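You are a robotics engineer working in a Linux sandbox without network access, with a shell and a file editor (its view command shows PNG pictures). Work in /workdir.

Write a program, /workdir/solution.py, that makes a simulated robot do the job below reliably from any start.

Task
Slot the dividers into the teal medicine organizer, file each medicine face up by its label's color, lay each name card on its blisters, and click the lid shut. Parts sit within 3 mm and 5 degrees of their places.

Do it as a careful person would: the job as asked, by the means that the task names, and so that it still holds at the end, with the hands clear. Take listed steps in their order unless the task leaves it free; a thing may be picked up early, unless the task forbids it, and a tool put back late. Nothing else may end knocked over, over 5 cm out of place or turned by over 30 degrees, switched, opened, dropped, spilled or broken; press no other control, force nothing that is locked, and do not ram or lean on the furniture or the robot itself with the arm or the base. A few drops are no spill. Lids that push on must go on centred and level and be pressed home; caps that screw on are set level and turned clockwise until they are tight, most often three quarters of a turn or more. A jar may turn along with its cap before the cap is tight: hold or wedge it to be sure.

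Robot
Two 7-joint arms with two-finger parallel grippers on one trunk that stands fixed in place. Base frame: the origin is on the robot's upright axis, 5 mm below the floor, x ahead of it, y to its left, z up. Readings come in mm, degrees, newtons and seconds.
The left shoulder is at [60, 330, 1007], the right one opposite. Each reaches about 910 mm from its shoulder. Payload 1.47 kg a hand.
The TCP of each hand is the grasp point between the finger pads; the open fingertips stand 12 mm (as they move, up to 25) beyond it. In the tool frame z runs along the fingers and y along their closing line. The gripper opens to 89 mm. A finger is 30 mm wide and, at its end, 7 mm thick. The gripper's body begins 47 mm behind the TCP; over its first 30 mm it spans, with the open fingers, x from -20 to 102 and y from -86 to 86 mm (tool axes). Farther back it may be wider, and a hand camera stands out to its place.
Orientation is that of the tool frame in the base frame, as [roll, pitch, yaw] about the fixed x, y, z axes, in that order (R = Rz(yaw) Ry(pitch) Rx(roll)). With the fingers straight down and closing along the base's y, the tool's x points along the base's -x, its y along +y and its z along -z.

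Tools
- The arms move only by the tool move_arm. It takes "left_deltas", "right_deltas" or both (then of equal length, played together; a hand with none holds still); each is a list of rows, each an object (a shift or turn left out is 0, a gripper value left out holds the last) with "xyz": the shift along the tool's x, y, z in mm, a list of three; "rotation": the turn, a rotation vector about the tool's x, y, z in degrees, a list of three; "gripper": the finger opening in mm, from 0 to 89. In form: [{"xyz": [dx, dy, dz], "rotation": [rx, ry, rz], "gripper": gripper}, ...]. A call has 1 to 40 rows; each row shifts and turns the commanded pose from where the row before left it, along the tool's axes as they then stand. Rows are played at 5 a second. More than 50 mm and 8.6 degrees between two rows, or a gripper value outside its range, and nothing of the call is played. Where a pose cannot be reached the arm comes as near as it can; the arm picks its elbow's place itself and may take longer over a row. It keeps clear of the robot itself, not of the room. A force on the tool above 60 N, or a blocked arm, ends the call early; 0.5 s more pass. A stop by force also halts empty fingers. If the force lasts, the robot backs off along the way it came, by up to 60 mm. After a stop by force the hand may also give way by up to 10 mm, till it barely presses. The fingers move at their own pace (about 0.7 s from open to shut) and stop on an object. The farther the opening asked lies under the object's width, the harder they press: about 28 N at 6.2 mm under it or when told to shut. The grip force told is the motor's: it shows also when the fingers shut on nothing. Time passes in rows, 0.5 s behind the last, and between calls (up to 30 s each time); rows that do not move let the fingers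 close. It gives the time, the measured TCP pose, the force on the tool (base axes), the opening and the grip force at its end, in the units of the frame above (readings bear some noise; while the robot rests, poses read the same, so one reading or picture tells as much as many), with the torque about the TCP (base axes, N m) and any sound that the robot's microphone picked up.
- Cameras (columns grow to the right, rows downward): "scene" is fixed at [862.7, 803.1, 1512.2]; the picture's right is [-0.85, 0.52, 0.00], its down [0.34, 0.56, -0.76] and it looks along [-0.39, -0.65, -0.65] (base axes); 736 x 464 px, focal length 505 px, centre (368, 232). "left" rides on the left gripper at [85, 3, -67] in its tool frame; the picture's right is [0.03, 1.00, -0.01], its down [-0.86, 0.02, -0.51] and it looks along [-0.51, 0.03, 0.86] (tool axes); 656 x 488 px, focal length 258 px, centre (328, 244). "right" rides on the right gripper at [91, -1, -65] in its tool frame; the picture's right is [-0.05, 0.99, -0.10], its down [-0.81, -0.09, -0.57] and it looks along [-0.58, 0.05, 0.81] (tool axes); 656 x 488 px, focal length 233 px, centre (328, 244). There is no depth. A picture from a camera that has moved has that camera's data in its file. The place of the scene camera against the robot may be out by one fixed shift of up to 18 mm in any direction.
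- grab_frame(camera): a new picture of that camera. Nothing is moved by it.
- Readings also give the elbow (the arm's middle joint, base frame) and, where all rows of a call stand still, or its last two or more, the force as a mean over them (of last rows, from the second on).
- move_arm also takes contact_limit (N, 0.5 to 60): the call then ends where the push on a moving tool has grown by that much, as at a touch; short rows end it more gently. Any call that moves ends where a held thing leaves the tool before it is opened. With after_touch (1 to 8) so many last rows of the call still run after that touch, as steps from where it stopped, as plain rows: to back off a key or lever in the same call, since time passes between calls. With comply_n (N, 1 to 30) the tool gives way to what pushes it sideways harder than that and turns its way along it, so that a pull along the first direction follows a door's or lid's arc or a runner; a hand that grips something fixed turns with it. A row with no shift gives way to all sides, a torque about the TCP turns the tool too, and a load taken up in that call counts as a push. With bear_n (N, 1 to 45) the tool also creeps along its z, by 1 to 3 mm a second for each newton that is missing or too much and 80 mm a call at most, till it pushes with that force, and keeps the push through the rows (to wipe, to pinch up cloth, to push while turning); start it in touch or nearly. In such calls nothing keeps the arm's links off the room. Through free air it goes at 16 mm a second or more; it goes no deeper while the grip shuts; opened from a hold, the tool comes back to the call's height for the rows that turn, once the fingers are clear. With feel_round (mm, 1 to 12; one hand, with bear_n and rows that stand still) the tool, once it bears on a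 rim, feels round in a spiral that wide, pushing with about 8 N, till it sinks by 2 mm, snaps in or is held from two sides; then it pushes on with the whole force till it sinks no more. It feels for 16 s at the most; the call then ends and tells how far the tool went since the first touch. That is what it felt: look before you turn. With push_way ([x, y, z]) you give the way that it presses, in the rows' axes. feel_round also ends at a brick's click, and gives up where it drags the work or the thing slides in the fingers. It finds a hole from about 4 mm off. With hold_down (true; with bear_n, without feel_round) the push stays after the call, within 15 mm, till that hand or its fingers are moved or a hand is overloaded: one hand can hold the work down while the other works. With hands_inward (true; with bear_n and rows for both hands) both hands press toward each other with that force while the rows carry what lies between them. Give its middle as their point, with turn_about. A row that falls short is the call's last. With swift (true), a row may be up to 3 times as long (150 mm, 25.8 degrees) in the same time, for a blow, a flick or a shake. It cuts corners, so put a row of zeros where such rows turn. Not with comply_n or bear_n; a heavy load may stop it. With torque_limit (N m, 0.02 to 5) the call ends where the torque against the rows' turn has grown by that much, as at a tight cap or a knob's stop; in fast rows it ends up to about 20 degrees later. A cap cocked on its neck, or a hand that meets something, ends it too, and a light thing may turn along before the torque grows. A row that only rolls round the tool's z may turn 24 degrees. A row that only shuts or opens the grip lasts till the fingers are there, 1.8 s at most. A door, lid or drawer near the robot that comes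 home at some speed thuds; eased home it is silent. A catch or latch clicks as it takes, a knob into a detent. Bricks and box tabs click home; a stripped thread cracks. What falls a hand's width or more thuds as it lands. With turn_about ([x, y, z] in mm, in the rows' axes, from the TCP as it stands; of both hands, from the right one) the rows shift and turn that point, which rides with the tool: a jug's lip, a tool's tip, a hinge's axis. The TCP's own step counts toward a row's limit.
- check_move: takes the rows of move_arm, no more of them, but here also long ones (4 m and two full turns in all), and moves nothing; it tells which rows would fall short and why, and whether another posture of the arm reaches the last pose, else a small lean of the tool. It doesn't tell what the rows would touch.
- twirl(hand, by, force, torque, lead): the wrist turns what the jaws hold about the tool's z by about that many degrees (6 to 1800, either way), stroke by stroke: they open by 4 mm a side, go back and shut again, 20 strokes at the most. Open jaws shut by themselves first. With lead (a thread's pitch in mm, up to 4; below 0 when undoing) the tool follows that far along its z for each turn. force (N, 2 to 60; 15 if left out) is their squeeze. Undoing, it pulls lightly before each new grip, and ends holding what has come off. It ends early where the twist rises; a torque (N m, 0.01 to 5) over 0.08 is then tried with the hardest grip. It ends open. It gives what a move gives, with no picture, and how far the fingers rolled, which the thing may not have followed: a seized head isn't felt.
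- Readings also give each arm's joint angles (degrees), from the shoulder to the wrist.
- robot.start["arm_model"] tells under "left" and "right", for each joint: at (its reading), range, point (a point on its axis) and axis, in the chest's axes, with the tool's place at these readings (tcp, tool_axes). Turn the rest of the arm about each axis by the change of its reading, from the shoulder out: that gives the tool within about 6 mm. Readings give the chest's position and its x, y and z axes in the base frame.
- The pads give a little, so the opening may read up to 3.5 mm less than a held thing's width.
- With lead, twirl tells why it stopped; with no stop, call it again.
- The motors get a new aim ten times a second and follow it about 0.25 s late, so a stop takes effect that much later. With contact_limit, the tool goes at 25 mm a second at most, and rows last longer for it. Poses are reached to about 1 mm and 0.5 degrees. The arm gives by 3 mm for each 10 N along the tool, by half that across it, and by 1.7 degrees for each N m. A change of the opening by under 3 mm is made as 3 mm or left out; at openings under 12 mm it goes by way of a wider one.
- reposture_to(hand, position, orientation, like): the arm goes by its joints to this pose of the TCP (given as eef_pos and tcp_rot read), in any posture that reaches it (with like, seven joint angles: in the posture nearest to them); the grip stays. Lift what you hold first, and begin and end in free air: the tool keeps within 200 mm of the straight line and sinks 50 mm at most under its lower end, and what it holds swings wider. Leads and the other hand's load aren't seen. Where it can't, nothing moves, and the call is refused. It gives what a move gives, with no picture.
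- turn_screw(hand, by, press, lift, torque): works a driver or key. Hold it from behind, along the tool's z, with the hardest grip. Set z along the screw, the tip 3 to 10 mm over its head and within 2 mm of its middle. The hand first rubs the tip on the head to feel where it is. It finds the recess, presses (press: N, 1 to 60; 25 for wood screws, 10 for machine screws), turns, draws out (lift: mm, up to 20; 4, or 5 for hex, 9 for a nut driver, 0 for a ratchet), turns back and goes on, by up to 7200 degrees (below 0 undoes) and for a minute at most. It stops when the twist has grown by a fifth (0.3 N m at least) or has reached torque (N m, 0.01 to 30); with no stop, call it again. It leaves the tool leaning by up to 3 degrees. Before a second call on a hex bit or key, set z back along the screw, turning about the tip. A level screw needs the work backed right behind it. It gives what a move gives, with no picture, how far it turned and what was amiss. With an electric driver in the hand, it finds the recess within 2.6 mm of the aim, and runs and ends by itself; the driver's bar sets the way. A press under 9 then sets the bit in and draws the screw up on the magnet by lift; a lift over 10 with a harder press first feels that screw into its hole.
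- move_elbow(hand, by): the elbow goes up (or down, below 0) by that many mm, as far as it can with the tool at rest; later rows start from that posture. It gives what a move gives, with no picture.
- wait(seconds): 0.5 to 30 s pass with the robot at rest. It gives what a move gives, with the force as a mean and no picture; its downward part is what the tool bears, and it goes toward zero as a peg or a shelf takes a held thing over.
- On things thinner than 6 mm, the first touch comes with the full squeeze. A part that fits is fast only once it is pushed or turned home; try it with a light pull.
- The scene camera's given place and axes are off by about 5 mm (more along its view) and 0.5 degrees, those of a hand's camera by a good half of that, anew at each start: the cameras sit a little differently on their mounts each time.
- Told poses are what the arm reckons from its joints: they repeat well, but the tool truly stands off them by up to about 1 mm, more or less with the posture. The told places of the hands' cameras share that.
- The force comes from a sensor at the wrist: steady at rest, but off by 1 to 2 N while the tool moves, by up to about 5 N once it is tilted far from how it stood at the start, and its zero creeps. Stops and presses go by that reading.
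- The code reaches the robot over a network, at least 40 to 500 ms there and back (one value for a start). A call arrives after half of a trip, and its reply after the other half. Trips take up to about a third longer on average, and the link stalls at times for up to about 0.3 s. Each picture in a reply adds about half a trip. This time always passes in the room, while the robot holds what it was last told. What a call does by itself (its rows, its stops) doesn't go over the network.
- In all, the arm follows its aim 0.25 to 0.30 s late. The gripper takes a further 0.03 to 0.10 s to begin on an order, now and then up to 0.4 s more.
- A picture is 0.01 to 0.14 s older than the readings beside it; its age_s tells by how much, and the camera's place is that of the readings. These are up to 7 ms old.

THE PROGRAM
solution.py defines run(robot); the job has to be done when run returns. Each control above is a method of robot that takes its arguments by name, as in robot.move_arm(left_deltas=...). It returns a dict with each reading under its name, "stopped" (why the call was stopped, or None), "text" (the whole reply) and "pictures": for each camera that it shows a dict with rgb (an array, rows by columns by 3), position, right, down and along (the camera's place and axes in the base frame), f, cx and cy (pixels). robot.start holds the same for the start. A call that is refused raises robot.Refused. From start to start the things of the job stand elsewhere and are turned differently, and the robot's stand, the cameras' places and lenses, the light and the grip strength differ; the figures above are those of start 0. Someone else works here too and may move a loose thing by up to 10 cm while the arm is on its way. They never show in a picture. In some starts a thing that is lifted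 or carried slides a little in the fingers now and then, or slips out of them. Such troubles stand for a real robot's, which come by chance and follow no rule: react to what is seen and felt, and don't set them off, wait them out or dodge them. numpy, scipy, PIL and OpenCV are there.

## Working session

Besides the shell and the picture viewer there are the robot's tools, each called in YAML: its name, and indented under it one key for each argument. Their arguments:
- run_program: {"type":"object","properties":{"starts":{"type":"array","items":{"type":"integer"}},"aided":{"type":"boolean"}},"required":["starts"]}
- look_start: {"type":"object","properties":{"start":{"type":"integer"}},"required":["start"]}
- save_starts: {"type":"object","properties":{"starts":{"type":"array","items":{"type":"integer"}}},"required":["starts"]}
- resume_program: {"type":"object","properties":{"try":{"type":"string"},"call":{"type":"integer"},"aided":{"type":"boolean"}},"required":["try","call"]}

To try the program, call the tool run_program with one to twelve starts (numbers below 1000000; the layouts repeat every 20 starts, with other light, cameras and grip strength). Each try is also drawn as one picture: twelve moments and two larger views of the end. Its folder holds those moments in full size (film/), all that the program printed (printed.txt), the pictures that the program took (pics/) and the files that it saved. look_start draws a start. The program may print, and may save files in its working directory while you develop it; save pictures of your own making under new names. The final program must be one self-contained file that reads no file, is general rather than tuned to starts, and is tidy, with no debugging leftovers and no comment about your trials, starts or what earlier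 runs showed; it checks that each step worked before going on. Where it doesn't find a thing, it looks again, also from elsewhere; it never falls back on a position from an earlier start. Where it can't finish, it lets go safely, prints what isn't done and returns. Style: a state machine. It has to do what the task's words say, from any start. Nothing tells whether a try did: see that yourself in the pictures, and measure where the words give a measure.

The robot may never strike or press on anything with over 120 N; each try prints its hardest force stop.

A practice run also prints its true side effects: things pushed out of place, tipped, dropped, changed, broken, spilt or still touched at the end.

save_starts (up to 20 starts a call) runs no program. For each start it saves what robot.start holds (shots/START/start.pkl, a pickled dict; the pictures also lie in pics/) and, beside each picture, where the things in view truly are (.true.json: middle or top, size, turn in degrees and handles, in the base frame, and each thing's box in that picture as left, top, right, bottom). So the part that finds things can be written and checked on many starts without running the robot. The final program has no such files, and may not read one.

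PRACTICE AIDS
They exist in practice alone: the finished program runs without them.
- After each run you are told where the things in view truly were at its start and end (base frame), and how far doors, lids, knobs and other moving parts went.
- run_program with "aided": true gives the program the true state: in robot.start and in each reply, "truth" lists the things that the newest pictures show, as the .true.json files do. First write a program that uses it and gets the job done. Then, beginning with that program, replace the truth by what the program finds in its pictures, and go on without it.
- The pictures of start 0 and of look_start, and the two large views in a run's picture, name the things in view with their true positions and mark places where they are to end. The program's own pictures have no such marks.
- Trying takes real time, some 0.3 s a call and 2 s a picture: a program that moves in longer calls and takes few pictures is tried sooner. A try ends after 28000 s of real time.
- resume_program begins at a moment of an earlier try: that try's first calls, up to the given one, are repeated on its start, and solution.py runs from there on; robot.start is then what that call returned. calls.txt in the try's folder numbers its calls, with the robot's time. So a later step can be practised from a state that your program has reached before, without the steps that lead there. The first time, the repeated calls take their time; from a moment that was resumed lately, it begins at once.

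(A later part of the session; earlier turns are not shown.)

run_program:
  starts: [111,113,114,116,118,120]
  aided: true

```text
start 111: the program ran to its end; ended at 799 s after 399 calls; force stops 0; side effects: none; picture: runs/009_start111/film.png
truly, at the start (base frame, mm): teal medicine organizer middle [409.0, 19.0, 837.0], turned -93.0 degrees; white divider middle [393.0, -188.0, 839.0], turned 87.0 degrees; white divider middle [391.0, -220.0, 839.0], turned 87.0 degrees; white divider middle [389.0, -252.0, 839.0], turned -93.0 degrees; white divider middle [387.0, -284.0, 839.0], turned 87.0 degrees; cold and cough carton middle [458.0, 300.0, 828.0], turned 159.0 degrees; antacid tub middle [612.0, 329.0, 832.0], turned -177.0 degrees; lip gel pot middle [487.0, 165.0, 828.0], turned -136.0 degrees; blue blister bundle middle [439.0, 227.0, 826.0], turned -17.0 degrees; cramp relief card middle [525.0, -348.0, 831.0], turned -99.0 degrees; green blister bundle middle [450.0, 376.0, 826.0], turned 163.0 degrees; gas relief card middle [552.0, -178.0, 831.0], turned -99.0 degrees; pink blister bundle middle [527.0, 234.0, 826.0], turned -88.0 degrees; allergy relief card middle [538.0, -263.0, 831.0], turned -99.0 degrees; teal medicine organizer lid middle [530.0, 14.0, 927.0], turned to 122.0 degrees (shut 0.0, open 122.0); divider holder middle [390.0, -236.0, 823.0], turned -93.0 degrees
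truly, at the end (base frame, mm): teal medicine organizer middle [413.0, 22.0, 837.0], turned -93.0 degrees; white divider middle [452.0, 58.0, 838.0], turned 87.0 degrees; white divider middle [375.0, -14.0, 838.0], turned -93.0 degrees; white divider middle [378.0, 62.0, 838.0], turned 87.0 degrees; white divider middle [448.0, -17.0, 838.0], turned -93.0 degrees; cold and cough carton middle [454.0, 97.0, 832.0], turned -3.0 degrees; antacid tub middle [450.0, 21.0, 836.0], turned -175.0 degrees; lip gel pot middle [447.0, -55.0, 832.0], turned -21.0 degrees; blue blister bundle middle [380.0, 99.0, 830.0], turned 87.0 degrees; cramp relief card middle [525.0, -348.0, 831.0], turned -99.0 degrees; green blister bundle middle [377.0, 23.0, 830.0], turned 88.0 degrees; gas relief card middle [552.0, -178.0, 831.0], turned -99.0 degrees; pink blister bundle middle [374.0, -52.0, 830.0], turned -92.0 degrees; allergy relief card middle [538.0, -263.0, 831.0], turned -99.0 degrees; digital thermometer middle [572.0, -479.0, 822.0], turned -63.0 degrees; divider holder middle [390.0, -235.0, 823.0], turned -93.0 degrees
truly, parts that move: teal medicine organizer lid turns from 0 (shut) to 122 (open) degrees: 122 at the start, -0 to 122 on the way, -0 at the end; scale tare button slides from 0 (shut) to 2 (open) mm: -0 at the start, -0 to -0 on the way, -0 at the end; left drawer slides from 0 (shut) to 340 (open) mm: 0 at the start, 0 to 0 on the way, 0 at the end; print key slides from 0 (shut) to 2 (open) mm: -0 at the start, -0 to -0 on the way, -0 at the end; thermometer key slides from 0 (shut) to 1 (open) mm: -0 at the start, -0 to -0 on the way, -0 at the end
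90 check: the yellow pot is off its place
186 choose: no blue name card is seen where a hand can take it
199 choose: no blue name card is seen where a hand can take it
212 choose: no blue name card is seen where a hand can take it
225 choose: no blue name card is seen where a hand can take it
238 choose: no blue name card is seen where a hand can take it
251 choose: no green name card is seen where a hand can take it
264 choose: no green name card is seen where a hand can take it
277 choose: no green name card is seen where a hand can take it
290 choose: no green name card is seen where a hand can take it
303 choose: no green name card is seen where a hand can take it
316 choose: no pink name card is seen where a hand can take it
329 choose: no pink name card is seen where a hand can take it
342 choose: no pink name card is seen where a hand can take it
355 choose: no pink name card is seen where a hand can take it
368 choose: no pink name card is seen where a hand can take it
399 Not done: blue name card, green name card, pink name card

start 113: the program ran to its end; ended at 725 s after 398 calls; force stops 0; side effects: none; picture: runs/009_start113/film.png
truly, at the start (base frame, mm): teal medicine organizer middle [538.0, 91.0, 833.0], turned -87.0 degrees; white divider middle [542.0, -85.0, 835.0], turned 73.0 degrees; white divider middle [532.0, -116.0, 835.0], turned 73.0 degrees; white divider middle [522.0, -147.0, 835.0], turned 73.0 degrees; white divider middle [513.0, -177.0, 835.0], turned 73.0 degrees; cold and cough carton middle [546.0, 462.0, 824.0], turned -95.0 degrees; antacid tub middle [603.0, 278.0, 828.0], turned 22.0 degrees; lip gel pot middle [462.0, 454.0, 824.0], turned -110.0 degrees; blue blister bundle middle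 [463.0, 378.0, 823.0], turned -117.0 degrees; cramp relief card middle [686.0, -240.0, 827.0], turned -69.0 degrees; green blister bundle middle [557.0, 351.0, 823.0], turned -155.0 degrees; gas relief card middle [627.0, -86.0, 827.0], turned -69.0 degrees; pink blister bundle middle [522.0, 270.0, 823.0], turned -149.0 degrees; allergy relief card middle [657.0, -163.0, 827.0], turned -69.0 degrees; scale tare button middle [681.0, 308.0, 832.0], slid to -0.0 (shut 0.0, open 2.0); teal medicine organizer lid middle [659.0, 97.0, 924.0], turned to 122.0 degrees (shut 0.0, open 122.0)
truly, at the end (base frame, mm): teal medicine organizer middle [544.0, 88.0, 833.0], turned -88.0 degrees; white divider middle [510.0, 49.0, 834.0], turned 92.0 degrees; white divider middle [507.0, 124.0, 834.0], turned 92.0 degrees; white divider middle [583.0, 52.0, 834.0], turned 92.0 degrees; white divider middle [580.0, 127.0, 834.0], turned -88.0 degrees; cold and cough carton middle [579.0, 165.0, 828.0], turned -177.0 degrees; antacid tub middle [581.0, 89.0, 832.0], turned 152.0 degrees; lip gel pot middle [585.0, 16.0, 829.0], turned 178.0 degrees; blue blister bundle middle [506.0, 160.0, 827.0], turned 93.0 degrees; cramp relief card middle [686.0, -240.0, 827.0], turned -69.0 degrees; green blister bundle middle [508.0, 88.0, 827.0], turned -87.0 degrees; gas relief card middle [627.0, -86.0, 827.0], turned -69.0 degrees; pink blister bundle middle [512.0, 11.0, 827.0], turned 93.0 degrees; allergy relief card middle [657.0, -163.0, 827.0], turned -69.0 degrees; sponge middle [666.0, 549.0, 829.0]
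truly, parts that move: scale tare button slides from 0 (shut) to 2 (open) mm: -0 at the start, -0 to -0 on the way, -0 at the end; teal medicine organizer lid turns from 0 (shut) to 122 (open) degrees: 122 at the start, -0 to 122 on the way, -0 at the end; left drawer slides from 0 (shut) to 340 (open) mm: 0 at the start, 0 to 0 on the way, 0 at the end
60 choose: no white divider is seen where a hand can take it
184 choose: no blue name card is seen where a hand can take it
197 choose: no blue name card is seen where a hand can take it
210 choose: no blue name card is seen where a hand can take it
223 choose: no blue name card is seen where a hand can take it
236 choose: no blue name card is seen where a hand can take it
249 choose: no green name card is seen where a hand can take it
262 choose: no green name card is seen where a hand can take it
275 choose: no green name card is seen where a hand can take it
288 choose: no green name card is seen where a hand can take it
301 choose: no green name card is seen where a hand can take it
314 choose: no pink name card is seen where a hand can take it
327 choose: no pink name card is seen where a hand can take it
340 choose: no pink name card is seen where a hand can take it
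353 choose: no pink name card is seen where a hand can take it
366 choose: no pink name card is seen where a hand can take it
398 Not done: blue name card, green name card, pink name card

start 114: the program ran to its end; ended at 893 s after 464 calls; force stops 0; side effects: none; picture: runs/009_start114/film.png
truly, at the start (base frame, mm): teal medicine organizer middle [523.0, 134.0, 847.0], turned -84.0 degrees; white divider middle [494.0, -68.0, 849.0], turned 85.0 degrees; white divider middle [491.0, -100.0, 849.0], turned 85.0 degrees; white divider middle [489.0, -132.0, 849.0], turned 85.0 degrees; white divider middle [486.0, -164.0, 849.0], turned 85.0 degrees; cold and cough carton middle [559.0, 299.0, 838.0], turned -177.0 degrees; antacid tub middle [457.0, 379.0, 842.0], turned 27.0 degrees; lip gel pot middle [574.0, 401.0, 838.0], turned 57.0 degrees; blue blister bundle middle [644.0, 499.0, 836.0], turned -65.0 degrees; cramp relief card middle [616.0, -202.0, 840.0], turned -86.0 degrees; green blister bundle middle [447.0, 473.0, 836.0], turned 21.0 degrees; gas relief card middle [605.0, -48.0, 840.0], turned -86.0 degrees; pink blister bundle middle [474.0, 302.0, 836.0], turned 98.0 degrees; allergy relief card middle [610.0, -125.0, 840.0], turned -86.0 degrees; divider holder middle [490.0, -116.0, 833.0], turned -95.0 degrees; teal medicine organizer lid middle [644.0, 146.0, 937.0], turned to 122.0 degrees (shut 0.0, open 122.0)
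truly, at the end (base frame, mm): teal medicine organizer middle [527.0, 136.0, 847.0], turned -85.0 degrees; white divider middle [480.0, -16.0, 827.0], turned -180.0 degrees; white divider middle [561.0, 177.0, 848.0], turned 95.0 degrees; white divider middle [488.0, 171.0, 848.0], turned -86.0 degrees; white divider middle [568.0, 102.0, 848.0], turned -85.0 degrees; cold and cough carton middle [560.0, 215.0, 842.0], turned -175.0 degrees; antacid tub middle [565.0, 140.0, 846.0], turned -10.0 degrees; lip gel pot middle [571.0, 65.0, 842.0], turned 58.0 degrees; blue blister bundle middle [484.0, 207.0, 840.0], turned -85.0 degrees; cramp relief card middle [616.0, -202.0, 840.0], turned -86.0 degrees; green blister bundle middle [491.0, 134.0, 840.0], turned 95.0 degrees; gas relief card middle [605.0, -48.0, 840.0], turned -86.0 degrees; pink blister bundle middle [498.0, 59.0, 840.0], turned -85.0 degrees; allergy relief card middle [610.0, -125.0, 840.0], turned -86.0 degrees
truly, parts that move: teal medicine organizer lid turns from 0 (shut) to 122 (open) degrees: 122 at the start, -0 to 122 on the way, -0 at the end; scale tare button slides from 0 (shut) to 2 (open) mm: -0 at the start, -0 to -0 on the way, -0 at the end; thermometer key slides from 0 (shut) to 2 (open) mm: -0 at the start, -0 to -0 on the way, -0 at the end; left drawer slides from 0 (shut) to 340 (open) mm: 0 at the start, 0 to 0 on the way, 0 at the end; next name key slides from 0 (shut) to 2 (open) mm: -0 at the start, -0 to -0 on the way, -0 at the end; printer power key slides from 0 (shut) to 2 (open) mm: -0 at the start, -0 to -0 on the way, -0 at the end
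81 choose: no white divider is seen where a hand can take it
103 carry: the white divider slipped out of the fingers
117 choose: no white divider is seen where a hand can take it
130 choose: no white divider is seen where a hand can take it
143 choose: no white divider is seen where a hand can take it
251 choose: no blue name card is seen where a hand can take it
264 choose: no blue name card is seen where a hand can take it
277 choose: no blue name card is seen where a hand can take it
290 choose: no blue name card is seen where a hand can take it
303 choose: no blue name card is seen where a hand can take it
316 choose: no green name card is seen where a hand can take it
329 choose: no green name card is seen where a hand can take it
342 choose: no green name card is seen where a hand can take it
355 choose: no green name card is seen where a hand can take it
368 choose: no green name card is seen where a hand can take it
381 choose: no pink name card is seen where a hand can take it
394 choose: no pink name card is seen where a hand can take it
407 choose: no pink name card is seen where a hand can take it
420 choose: no pink name card is seen where a hand can take it
433 choose: no pink name card is seen where a hand can take it
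464 Not done: white divider, blue name card, green name card, pink name card

start 116: the program ran to its end; ended at 737 s after 415 calls; force stops 0; side effects: none; picture: runs/009_start116/film.png
truly, at the start (base frame, mm): teal medicine organizer middle [485.0, 62.0, 843.0], turned -97.0 degrees; white divider middle [442.0, -167.0, 845.0], turned 110.0 degrees; white divider middle [453.0, -197.0, 845.0], turned 110.0 degrees; white divider middle [464.0, -227.0, 845.0], turned 110.0 degrees; white divider middle [476.0, -257.0, 845.0], turned 110.0 degrees; cold and cough carton middle [498.0, 333.0, 834.0], turned 25.0 degrees; antacid tub middle [499.0, 210.0, 838.0], turned -47.0 degrees; lip gel pot middle [598.0, 203.0, 834.0], turned 26.0 degrees; blue blister bundle middle [471.0, 434.0, 833.0], turned 40.0 degrees; cramp relief card middle [586.0, -292.0, 837.0], turned -106.0 degrees; green blister bundle middle [435.0, 307.0, 833.0], turned -66.0 degrees; gas relief card middle [632.0, -129.0, 837.0], turned -106.0 degrees; pink blister bundle middle [556.0, 408.0, 833.0], turned 113.0 degrees; allergy relief card middle [609.0, -210.0, 837.0], turned -106.0 degrees; teal medicine organizer lid middle [604.0, 47.0, 934.0], turned to 122.0 degrees (shut 0.0, open 122.0); divider holder middle [459.0, -212.0, 830.0], turned -70.0 degrees
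truly, at the end (base frame, mm): teal medicine organizer middle [488.0, 62.0, 843.0], turned -97.0 degrees; white divider middle [529.0, 95.0, 844.0], turned -97.0 degrees; white divider middle [520.0, 19.0, 844.0], turned -97.0 degrees; white divider middle [456.0, 104.0, 844.0], turned -97.0 degrees; white divider middle [447.0, 29.0, 844.0], turned -97.0 degrees; cold and cough carton middle [534.0, 132.0, 838.0], turned -7.0 degrees; antacid tub middle [524.0, 56.0, 842.0], turned 89.0 degrees; lip gel pot middle [514.0, -18.0, 839.0], turned 168.0 degrees; blue blister bundle middle [463.0, 142.0, 837.0], turned 83.0 degrees; cramp relief card middle [586.0, -292.0, 837.0], turned -106.0 degrees; green blister bundle middle [451.0, 66.0, 837.0], turned -98.0 degrees; gas relief card middle [632.0, -129.0, 837.0], turned -106.0 degrees; pink blister bundle middle [442.0, -8.0, 837.0], turned 83.0 degrees; allergy relief card middle [609.0, -210.0, 837.0], turned -106.0 degrees; softgel blister middle [618.0, -586.0, 826.0], turned -88.0 degrees; softgel blister middle [655.0, -507.0, 826.0], turned -103.0 degrees
truly, parts that move: teal medicine organizer lid turns from 0 (shut) to 122 (open) degrees: 122 at the start, -0 to 122 on the way, -0 at the end; printer power key slides from 0 (shut) to 2 (open) mm: -0 at the start, -0 to -0 on the way, -0 at the end; scale tare button slides from 0 (shut) to 2 (open) mm: -0 at the start, -0 to -0 on the way, -0 at the end; left drawer slides from 0 (shut) to 340 (open) mm: 0 at the start, 0 to 0 on the way, 0 at the end
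59 choose: no white divider is seen where a hand can take it
155 approach: the red carton is not where it was
200 choose: no blue name card is seen where a hand can take it
213 choose: no blue name card is seen where a hand can take it
226 choose: no blue name card is seen where a hand can take it
239 choose: no blue name card is seen where a hand can take it
252 choose: no blue name card is seen where a hand can take it
265 choose: no green name card is seen where a hand can take it
278 choose: no green name card is seen where a hand can take it
291 choose: no green name card is seen where a hand can take it
304 choose: no green name card is seen where a hand can take it
317 choose: no green name card is seen where a hand can take it
330 choose: no pink name card is seen where a hand can take it
343 choose: no pink name card is seen where a hand can take it
356 choose: no pink name card is seen where a hand can take it
369 choose: no pink name card is seen where a hand can take it
382 choose: no pink name card is seen where a hand can take it
415 Not done: blue name card, green name card, pink name card

start 118: the program ran to its end; ended at 1071 s after 463 calls; force stops 0; side effects: none; picture: runs/009_start118/film.png
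truly, at the start (base frame, mm): teal medicine organizer middle [548.0, 35.0, 832.0], turned -94.0 degrees; white divider middle [437.0, -177.0, 829.0], turned 101.0 degrees; white divider middle [443.0, -229.0, 834.0], turned 95.0 degrees; white divider middle [446.0, -261.0, 834.0], turned 95.0 degrees; white divider middle [449.0, -293.0, 834.0], turned 95.0 degrees; cold and cough carton middle [627.0, 301.0, 823.0], turned 110.0 degrees; antacid tub middle [636.0, 375.0, 827.0], turned 84.0 degrees; lip gel pot middle [491.0, 223.0, 823.0], turned -3.0 degrees; blue blister bundle middle [702.0, 372.0, 821.0], turned 110.0 degrees; cramp relief card middle [540.0, -339.0, 825.0], turned -129.0 degrees; green blister bundle middle [605.0, 215.0, 821.0], turned -103.0 degrees; gas relief card middle [641.0, -214.0, 825.0], turned -129.0 degrees; pink blister bundle middle [522.0, 382.0, 821.0], turned 62.0 degrees; allergy relief card middle [590.0, -277.0, 825.0], turned -129.0 degrees; divider holder middle [445.0, -245.0, 818.0], turned -85.0 degrees; teal medicine organizer lid middle [668.0, 25.0, 922.0], turned to 122.0 degrees (shut 0.0, open 122.0)
truly, at the end (base frame, mm): teal medicine organizer middle [552.0, 35.0, 832.0], turned -95.0 degrees; white divider middle [592.0, 70.0, 833.0], turned -95.0 degrees; white divider middle [586.0, -6.0, 833.0], turned -95.0 degrees; white divider middle [436.0, -208.0, 827.0], turned -50.0 degrees; white divider middle [519.0, 76.0, 833.0], turned -95.0 degrees; cold and cough carton middle [595.0, 106.0, 827.0], turned 175.0 degrees; antacid tub middle [588.0, 31.0, 831.0], turned 66.0 degrees; lip gel pot middle [584.0, -43.0, 827.0], turned -61.0 degrees; blue blister bundle middle [522.0, 113.0, 825.0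], turned 85.0 degrees; cramp relief card middle [540.0, -339.0, 825.0], turned -129.0 degrees; green blister bundle middle [516.0, 38.0, 825.0], turned 85.0 degrees; gas relief card middle [641.0, -214.0, 825.0], turned -129.0 degrees; pink blister bundle middle [510.0, -36.0, 825.0], turned -95.0 degrees; allergy relief card middle [590.0, -277.0, 825.0], turned -129.0 degrees; divider holder middle [445.0, -244.0, 818.0], turned -85.0 degrees; softgel blister middle [628.0, -597.0, 814.0], turned -66.0 degrees
truly, parts that move: teal medicine organizer lid turns from 0 (shut) to 122 (open) degrees: 122 at the start, -0 to 122 on the way, -0 at the end; print key slides from 0 (shut) to 2 (open) mm: -0 at the start, -0 to -0 on the way, -0 at the end; scale tare button slides from 0 (shut) to 2 (open) mm: -0 at the start, -0 to -0 on the way, -0 at the end; next name key slides from 0 (shut) to 2 (open) mm: -0 at the start, -0 to -0 on the way, -0 at the end; printer power key slides from 0 (shut) to 2 (open) mm: -0 at the start, -0 to -0 on the way, -0 at the end
66 grasp: the white divider slipped out of the fingers
89 carry: the white divider slipped out of the fingers
103 choose: no white divider is seen where a hand can take it
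116 choose: no white divider is seen where a hand can take it
129 choose: no white divider is seen where a hand can take it
222 choose: no green blister bundle is seen where a hand can take it
251 choose: no blue name card is seen where a hand can take it
264 choose: no blue name card is seen where a hand can take it
277 choose: no blue name card is seen where a hand can take it
290 choose: no blue name card is seen where a hand can take it
303 choose: no blue name card is seen where a hand can take it
316 choose: no green name card is seen where a hand can take it
329 choose: no green name card is seen where a hand can take it
342 choose: no green name card is seen where a hand can take it
355 choose: no green name card is seen where a hand can take it
368 choose: no green name card is seen where a hand can take it
381 choose: no pink name card is seen where a hand can take it
394 choose: no pink name card is seen where a hand can take it
407 choose: no pink name card is seen where a hand can take it
420 choose: no pink name card is seen where a hand can take it
433 choose: no pink name card is seen where a hand can take it
463 Not done: white divider, blue name card, green name card, pink name card

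start 120: the program ran to its end; ended at 990 s after 512 calls; force stops 1, the hardest at 60 N; side effects: none; picture: runs/009_start120/film.png
truly, at the start (base frame, mm): teal medicine organizer middle [544.0, 198.0, 846.0], turned -99.0 degrees; white divider middle [505.0, 38.0, 843.0], turned 126.0 degrees; white divider middle [534.0, -9.0, 848.0], turned 126.0 degrees; white divider middle [553.0, -35.0, 848.0], turned 126.0 degrees; white divider middle [571.0, -61.0, 848.0], turned 126.0 degrees; cold and cough carton middle [491.0, 491.0, 837.0], turned 44.0 degrees; antacid tub middle [550.0, 478.0, 841.0], turned -92.0 degrees; lip gel pot middle [611.0, 391.0, 837.0], turned -134.0 degrees; blue blister bundle middle [461.0, 562.0, 836.0], turned 87.0 degrees; cramp relief card middle [665.0, -131.0, 841.0], turned -92.0 degrees; green blister bundle middle [556.0, 554.0, 836.0], turned -50.0 degrees; gas relief card middle [672.0, 27.0, 841.0], turned -92.0 degrees; pink blister bundle middle [499.0, 379.0, 836.0], turned 179.0 degrees; allergy relief card middle [669.0, -52.0, 841.0], turned -92.0 degrees; divider holder middle [543.0, -22.0, 833.0], turned -54.0 degrees; teal medicine organizer lid middle [664.0, 179.0, 936.0], turned to 122.0 degrees (shut 0.0, open 122.0)
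truly, at the end (base frame, mm): teal medicine organizer middle [557.0, 193.0, 846.0], turned -99.0 degrees; white divider middle [527.0, 236.0, 847.0], turned -99.0 degrees; white divider middle [600.0, 224.0, 847.0], turned 81.0 degrees; white divider middle [588.0, 149.0, 847.0], turned -99.0 degrees; white divider middle [515.0, 161.0, 847.0], turned -99.0 degrees; cold and cough carton middle [606.0, 262.0, 841.0], turned -9.0 degrees; antacid tub middle [594.0, 187.0, 845.0], turned 116.0 degrees; lip gel pot middle [582.0, 113.0, 841.0], turned 161.0 degrees; blue blister bundle middle [532.0, 273.0, 840.0], turned -99.0 degrees; cramp relief card middle [665.0, -131.0, 841.0], turned -92.0 degrees; green blister bundle middle [521.0, 199.0, 840.0], turned -99.0 degrees; gas relief card middle [672.0, 27.0, 841.0], turned -92.0 degrees; pink blister bundle middle [510.0, 124.0, 840.0], turned -99.0 degrees; allergy relief card middle [669.0, -52.0, 841.0], turned -92.0 degrees
truly, parts that move: teal medicine organizer lid turns from 0 (shut) to 122 (open) degrees: 122 at the start, -0 to 122 on the way, -0 at the end; scale tare button slides from 0 (shut) to 2 (open) mm: -0 at the start, -0 to -0 on the way, -0 at the end; left drawer slides from 0 (shut) to 340 (open) mm: 0 at the start, 0 to 0 on the way, 0 at the end
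20 grasp: the hand met something on its way to the white divider
40 grasp: the hand met something on its way to the white divider
76 grasp: the hand met something on its way to the white divider
95 grasp: the hand met something on its way to the white divider
114 grasp: the hand met something on its way to the white divider
250 grasp: the fingers missed the green blister bundle
297 choose: no blue name card is seen where a hand can take it
310 choose: no blue name card is seen where a hand can take it
323 choose: no blue name card is seen where a hand can take it
336 choose: no blue name card is seen where a hand can take it
349 choose: no blue name card is seen where a hand can take it
362 choose: no green name card is seen where a hand can take it
375 choose: no green name card is seen where a hand can take it
388 choose: no green name card is seen where a hand can take it
401 choose: no green name card is seen where a hand can take it
414 choose: no green name card is seen where a hand can take it
427 choose: no pink name card is seen where a hand can take it
440 choose: no pink name card is seen where a hand can take it
453 choose: no pink name card is seen where a hand can take it
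466 choose: no pink name card is seen where a hand can take it
479 choose: no pink name card is seen where a hand can take it
512 Not done: blue name card, green name card, pink name card
```

```bash
cd /workdir && wc -l dev/src/* && cat dev/src/a_geometry.py dev/src/b_parts.py dev/src/c_arm.py
```

```text
   99 dev/src/a_geometry.py
  152 dev/src/b_parts.py
  101 dev/src/c_arm.py
  168 dev/src/d_planner.py
  277 dev/src/e_views.py
  178 dev/src/f_finding.py
  398 dev/src/h_job.py
 1373 total
"""Fill the teal medicine organizer: dividers, medicines, name cards, then the lid.

Lengths are in mm, angles in degrees, forces in N; a pose is a 4 x 4 matrix.
The organizer's own frame lies on the counter under its middle, with x toward
the hinge and y along the rows of compartments.
"""
import copy
import enum
import itertools
from dataclasses import dataclass, field

import cv2
import numpy as np
from numpy.linalg import inv, norm
from scipy.ndimage import binary_closing, binary_fill_holes, binary_opening
from scipy.optimize import least_squares, linear_sum_assignment
from scipy.spatial.transform import Rotation


# --------------------------------------------------------------------------
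# Geometry
# --------------------------------------------------------------------------

def shift(x=0.0, y=0.0, z=0.0):
    pose = np.eye(4)
    pose[:3, 3] = x, y, z
    return pose


def turn(axis, degrees):
    i, j = {"x": (1, 2), "y": (2, 0), "z": (0, 1)}[axis]
    cos, sin = np.cos(np.radians(degrees)), np.sin(np.radians(degrees))
    pose = np.eye(4)
    pose[i, i], pose[i, j], pose[j, i], pose[j, j] = cos, -sin, sin, cos
    return pose


def spin(vector):
    """The turn that a rotation vector in degrees stands for."""
    pose = np.eye(4)
    pose[:3, :3] = cv2.Rodrigues(np.radians(np.asarray(vector, float)))[0]
    return pose


def spin_of(pose):
    return Rotation.from_matrix(pose[:3, :3]).as_rotvec(degrees=True)


def level(x, y, z, yaw):
    return shift(x, y, z) @ turn("z", yaw)


def heading(pose):
    return np.degrees(np.arctan2(pose[1, 0], pose[0, 0]))


def moved(pose, points):
    return np.asarray(points, float) @ pose[:3, :3].T + pose[:3, 3]


def apart(first, second):
    return norm(first[:3, 3] - second[:3, 3])


def wrap(angle, period=360.0):
    return (angle + period / 2) % period - period / 2


def unit(vectors):
    return vectors / (norm(vectors, axis=-1, keepdims=True) + 1e-9)


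def block(xs, ys, zs):
    """A cuboid, as the matrix that maps the cube from -1 to 1 onto it."""
    spans = np.array([xs, ys, zs], float)
    return shift(*spans.mean(axis=1)) @ np.diag([*np.ptp(spans, axis=1) / 2, 1])


def swollen(blocks, margin):
    blocks = np.array(blocks)
    blocks[..., :3, :3] *= 1 + margin / norm(blocks[..., :3, :3], axis=-2, keepdims=True)
    return blocks


def clearance(movers, obstacles, enough=25.0):
    """The least gap between two sets of cuboids, by their separating axes."""
    movers = movers.reshape(-1, 4, 4)
    offsets = obstacles[None, :, :3, 3] - movers[:, None, :3, 3]
    radii = [norm(blocks[:, :3, :3], axis=(1, 2)) for blocks in (movers, obstacles)]
    i, j = np.nonzero(norm(offsets, axis=-1) - radii[0][:, None] - radii[1] < enough)
    ours, theirs = movers[i, :3, :3].swapaxes(1, 2), obstacles[j, :3, :3].swapaxes(1, 2)
    edges = np.concatenate([ours, theirs], axis=1)
    crosses = np.cross(ours[:, :, None], theirs[:, None]).reshape(-1, 9, 3)
    axes = unit(np.concatenate([edges, crosses], axis=1))
    gaps = (np.abs(axes @ offsets[i, j][:, :, None])[..., 0]
            - np.abs(axes @ edges.swapaxes(1, 2)).sum(axis=-1))
    return gaps.max(axis=1).min(initial=enough)


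# --------------------------------------------------------------------------
# The things of the job, and the gripper
# --------------------------------------------------------------------------

@dataclass(frozen=True)
class Kind:
    """A sort of thing. Its frame is at its middle; it is gripped across its y."""
    name: str
    size: tuple
    bites: tuple        # how far the fingertips may go below its top, best first
    gentle: float = 0   # the grip force that is enough for it, if it is delicate
    round: bool = False
    rests: tuple = (0,)  # how high above the counter it may be found lying

    @property
    def block(self):
        return np.diag([*np.divide(self.size, 2), 1])

    @property
    def core(self):
        """A block that lies wholly within it."""
        return self.block @ np.diag([0.7, 0.7, 1, 1]) if self.round else self.block

    @property
    def spins(self):
        """Turns about its upright axis that leave its shape as it is."""
        return range(0, 360, 15 if self.round else 180)


DIVIDER = Kind("divider", (69, 2, 36), (20,), rests=(5, 0))
CARTON = Kind("carton", (54, 32, 24), (16, 9), gentle=1.5)
TUB = Kind("tub", (38, 38, 32), (18, 10), round=True)
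POT = Kind("pot", (35, 35, 24.4), (16, 9), round=True)
BUNDLE = Kind("blister bundle", (48, 32, 21.2), (15, 10), gentle=1.5)
CARD = Kind("name card", (50, 38, 1.5), (8, 5), gentle=1.2, rests=(14, 0))

MEDICINES = {"red": CARTON, "purple": TUB, "yellow": POT,
             "blue": BUNDLE, "green": BUNDLE, "pink": BUNDLE}

HALF_DEPTH, HALF_WIDTH, RIM, WALL, FLOOR = 75.0, 115.0, 42.0, 2.0, 4.0
ROWS, COLUMNS, SLOTS = (-36.8, 36.8), (-75.5, 0.0, 75.5), (-37.75, 37.75)
HINGE = shift(76.5, 0, 43)
LID_LENGTH = 156.0

ORGANIZER = np.array(
    [block((x - WALL / 2, x + WALL / 2), (-HALF_WIDTH, HALF_WIDTH), (0, RIM))
     for x in (WALL / 2 - HALF_DEPTH, 0, HALF_DEPTH - WALL / 2)]
    + [block((-HALF_DEPTH, HALF_DEPTH), (s * HALF_WIDTH, s * (HALF_WIDTH - WALL)), (0, RIM))
       for s in (-1, 1)])
DOWN = turn("y", 180)


def lid_frame(angle):
    """In the organizer's frame: x from the hinge to the lid's edge, z to its inside."""
    return HINGE @ turn("y", angle - 180)


def fingertip(opening):
    """How far the fingertips stand beyond the tool's point."""
    return np.interp(opening, (0, 10, 20, 35, 50, 70, 89), (25, 25.5, 25.5, 24.9, 23.3, 19, 12.6))


def gripper_blocks(opening):
    gap, tip = opening / 2, fingertip(opening)
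    knuckle = np.array([0, np.interp(opening, (0, 40, 89), (51, 69, 86)),
                        np.interp(opening, (0, 40, 89), (-36, -45, -70))])
    link = knuckle - (0, gap + 14, tip - 38)
    finger = np.array([
        block((-15, 15), (gap, gap + 7), (tip - 37, tip)),
        block((-9, 9), (gap + 7, gap + 15), (tip - 45, tip - 8)),
        shift(*knuckle) @ turn("x", np.degrees(np.arctan2(link[2], link[1])))
        @ block((-8, 8), (-norm(link), 0), (-14, 0)),
        block((-8, 8), (40, knuckle[1]), (knuckle[2] - 30, knuckle[2]))])
    body = [block((-22, 30), (-52, 52), (-80, -45)),
            block((-38, 38), (-52, 52), (-150, -80)),
            block((-42, 42), (-42, 42), (-290, -150)),
            block((-56, -32), (-16, 16), (-115, -77)),
            block((74, 114), (-16, 16), (-95, -60)),
            block((37, 90), (-13, 13), (-125, -85))]
    return np.concatenate([finger, turn("z", 180) @ finger, body])


@dataclass(eq=False)
class Thing:
    kind: Kind
    colour: str
    pose: np.ndarray


@dataclass(eq=False)
class Errand:
    """One thing to be brought to its seat, a pose in the organizer's frame."""
    kind: Kind
    colour: str
    seat: np.ndarray
    stage: int
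    done: bool = False
    tries: int = 0

    def __str__(self):
        return f"{self.colour} {self.kind.name}"


def list_errands(labels):
    """The dividers, then the medicines by their labels' colours, then the cards on the blisters."""
    errands = [Errand(DIVIDER, "white", shift(x, y, FLOOR + DIVIDER.size[2] / 2), 0)
               for x in ROWS[::-1] for y in SLOTS[::-1]]
    for colour, kind in MEDICINES.items():
        floor = level(*labels[colour], FLOOR, -90)
        errands.append(Errand(kind, colour, floor @ shift(z=kind.size[2] / 2), 1))
        if kind is BUNDLE:
            errands.append(Errand(CARD, colour, floor @ shift(z=kind.size[2] + CARD.size[2] / 2), 2))
    return sorted(errands, key=lambda errand: errand.stage)


@dataclass
class Scene:
    """What is known of the counter: the organizer, its lid, the loose things, the errands."""
    box: np.ndarray = None
    lid: float = 120.0
    labels: dict = field(default_factory=dict)
    things: list = field(default_factory=list)
    errands: list = field(default_factory=list)

    @property
    def counter(self):
        return self.box[2, 3]

    def contains(self, pose):
        x, y, _ = np.abs(moved(inv(self.box), pose[:3, 3]))
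        return x < HALF_DEPTH and y < HALF_WIDTH

    def offset(self, pose, errand):
        """How far a pose is off an errand's seat, and by what angle."""
        error = inv(self.box @ errand.seat) @ pose
        return (max(norm(error[:2, 3]), abs(error[2, 3])),
                0 if errand.kind.round else abs(wrap(heading(error), 180)))

    def contents(self, but=None):
        """The organizer's walls and what has been put between them, in its frame."""
        filed = [e.seat @ e.kind.block for e in self.errands if e.done and e is not but]
        return np.array([*ORGANIZER, *filed])

    def obstacles(self, but=None, lid=True):
        fixed = [*self.contents(but), block((-900, 900), (-900, 900), (-50, -2))]
        if lid:
            fixed.append(lid_frame(self.lid)
                         @ block((0, LID_LENGTH + 8), (-HALF_WIDTH - 3, HALF_WIDTH + 3), (-4, 4)))
        loose = [t.pose @ t.kind.block for t in self.things if t is not but]
        return np.array([*(self.box @ np.array(fixed)), *loose])


# --------------------------------------------------------------------------
# The arms
# --------------------------------------------------------------------------

class Setback(Exception):
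    """A step did not work; the job goes on from what is then seen."""


class Arm:
    """One arm with its gripper. Every move starts from the measured pose."""

    UPPER, FORE, HAND, OFFSET = 297.7, 351.2, 247.0, 76.0
    REACH = 644.0       # of the wrist from the shoulder
    DEAD_ZONE = 12.0    # of the last joint, to either side of the camera facing the shoulder

    def __init__(self, robot, name):
        self.robot, self.name = robot, name
        self.side = 1 if name == "left" else -1
        self.shoulder = np.add(robot.start["chest position"],
                               robot.start["arm_model"][name]["point"][0])
        self.read(robot.start)

    def read(self, reply):
        self.reply = reply
        self.pose = shift(*reply[self.name + "_eef_pos"])
        self.pose[:3, :3] = Rotation.from_euler(
            "xyz", reply[self.name + "_tcp_rot"], degrees=True).as_matrix()
        self.opening = reply[self.name + "_opening"]
        self.squeeze = reply[self.name + "_gripper_force"]

    def posture(self, pose):
        """With the elbow up: the wrist's distance, and the last joint's turn from 0 to 360."""
        along = pose[:3, 2]
        flange = pose[:3, 3] - self.HAND * along - self.shoulder
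        forearm = unit(flange * (1, 1, 0))
        for _ in range(3):
            outward = unit(forearm - (forearm @ along) * along)
            wrist = flange - self.OFFSET * outward
            reach = norm(wrist)
            bend = (reach ** 2 + self.FORE ** 2 - self.UPPER ** 2) / (2 * reach * self.FORE)
            slope = np.arcsin(wrist[2] / reach) - np.arccos(min(bend, 1)) - np.radians(12.75)
            forearm = np.cos(slope) * unit(wrist * (1, 1, 0)) + (0, 0, np.sin(slope))
        x, y, _ = -outward @ pose[:3, :3]
        return reach, self.side * np.degrees(np.arctan2(y, x)) % 360

    def strain(self, pose):
        """A cost that grows toward the arm's limits and is infinite beyond them."""
        reach, twist = self.posture(pose)
        margin = min(twist, 360 - twist)
        if not 165 < reach < self.REACH or margin < self.DEAD_ZONE:
            return np.inf
        return (max(0, reach - 615) / 8) ** 2 + (max(0, 215 - reach) / 15) ** 2 \
            + (max(0, 30 - margin) / 5) ** 2

    def azimuth(self, point):
        return np.degrees(np.arctan2(point[1] - self.shoulder[1], point[0] - self.shoulder[0]))

    def pose_at(self, stance):
        """A stance is the tool's point, its twist against the shoulder and its lean."""
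        yaw = self.azimuth(stance) + self.side * stance[3]
        return shift(*stance[:3]) @ spin((*stance[4:], 0)) @ turn("z", yaw) @ DOWN

    def stance_of(self, pose, twist=None):
        axis = np.cross((0, 0, -1), pose[:3, 2])
        lean = unit(axis) * np.degrees(np.arctan2(norm(axis), -pose[2, 2]))
        twist = self.posture(pose)[1] if twist is None else twist
        yaw = heading(spin(-lean) @ pose @ DOWN)
        twist += wrap(self.side * (yaw - self.azimuth(pose[:3, 3])) - twist)
        return np.array([*pose[:3, 3], twist, *lean[:2]])

    @property
    def stance(self):
        return self.stance_of(self.pose, self.reply[self.name + "_joint angles"][6] + 180)

    def play(self, rows, **options):
        """Plays rows; tells why they were stopped, if they were."""
        for first in range(0, len(rows), 40):
            self.read(self.robot.move_arm(**{self.name + "_deltas": rows[first:first + 40]},
                                          **options))
            if self.reply["stopped"]:
                break
        return self.reply["stopped"]

    def follow(self, path, opening=None, step=48.0, rest=0, **options):
        rows, here = [], self.pose
        for pose in path:
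            way, rotation = pose[:3, 3] - here[:3, 3], spin_of(inv(here) @ pose)
            count = int(max(norm(way) / step, norm(rotation) / 8.4)) + 1
            for i in range(count):
                axes = (here @ spin(rotation * i / count))[:3, :3]
                rows.append({"xyz": (way @ axes / count).tolist(),
                             "rotation": (rotation / count).tolist()})
            here = pose
        if opening is not None:
            rows[0]["gripper"] = float(opening)
        return self.play(rows + [{"xyz": [0, 0, 0]}] * rest, **options)

    def grip(self, *openings):
        self.play([{"gripper": float(opening)} for opening in openings] + [{"xyz": [0, 0, 0]}])
```

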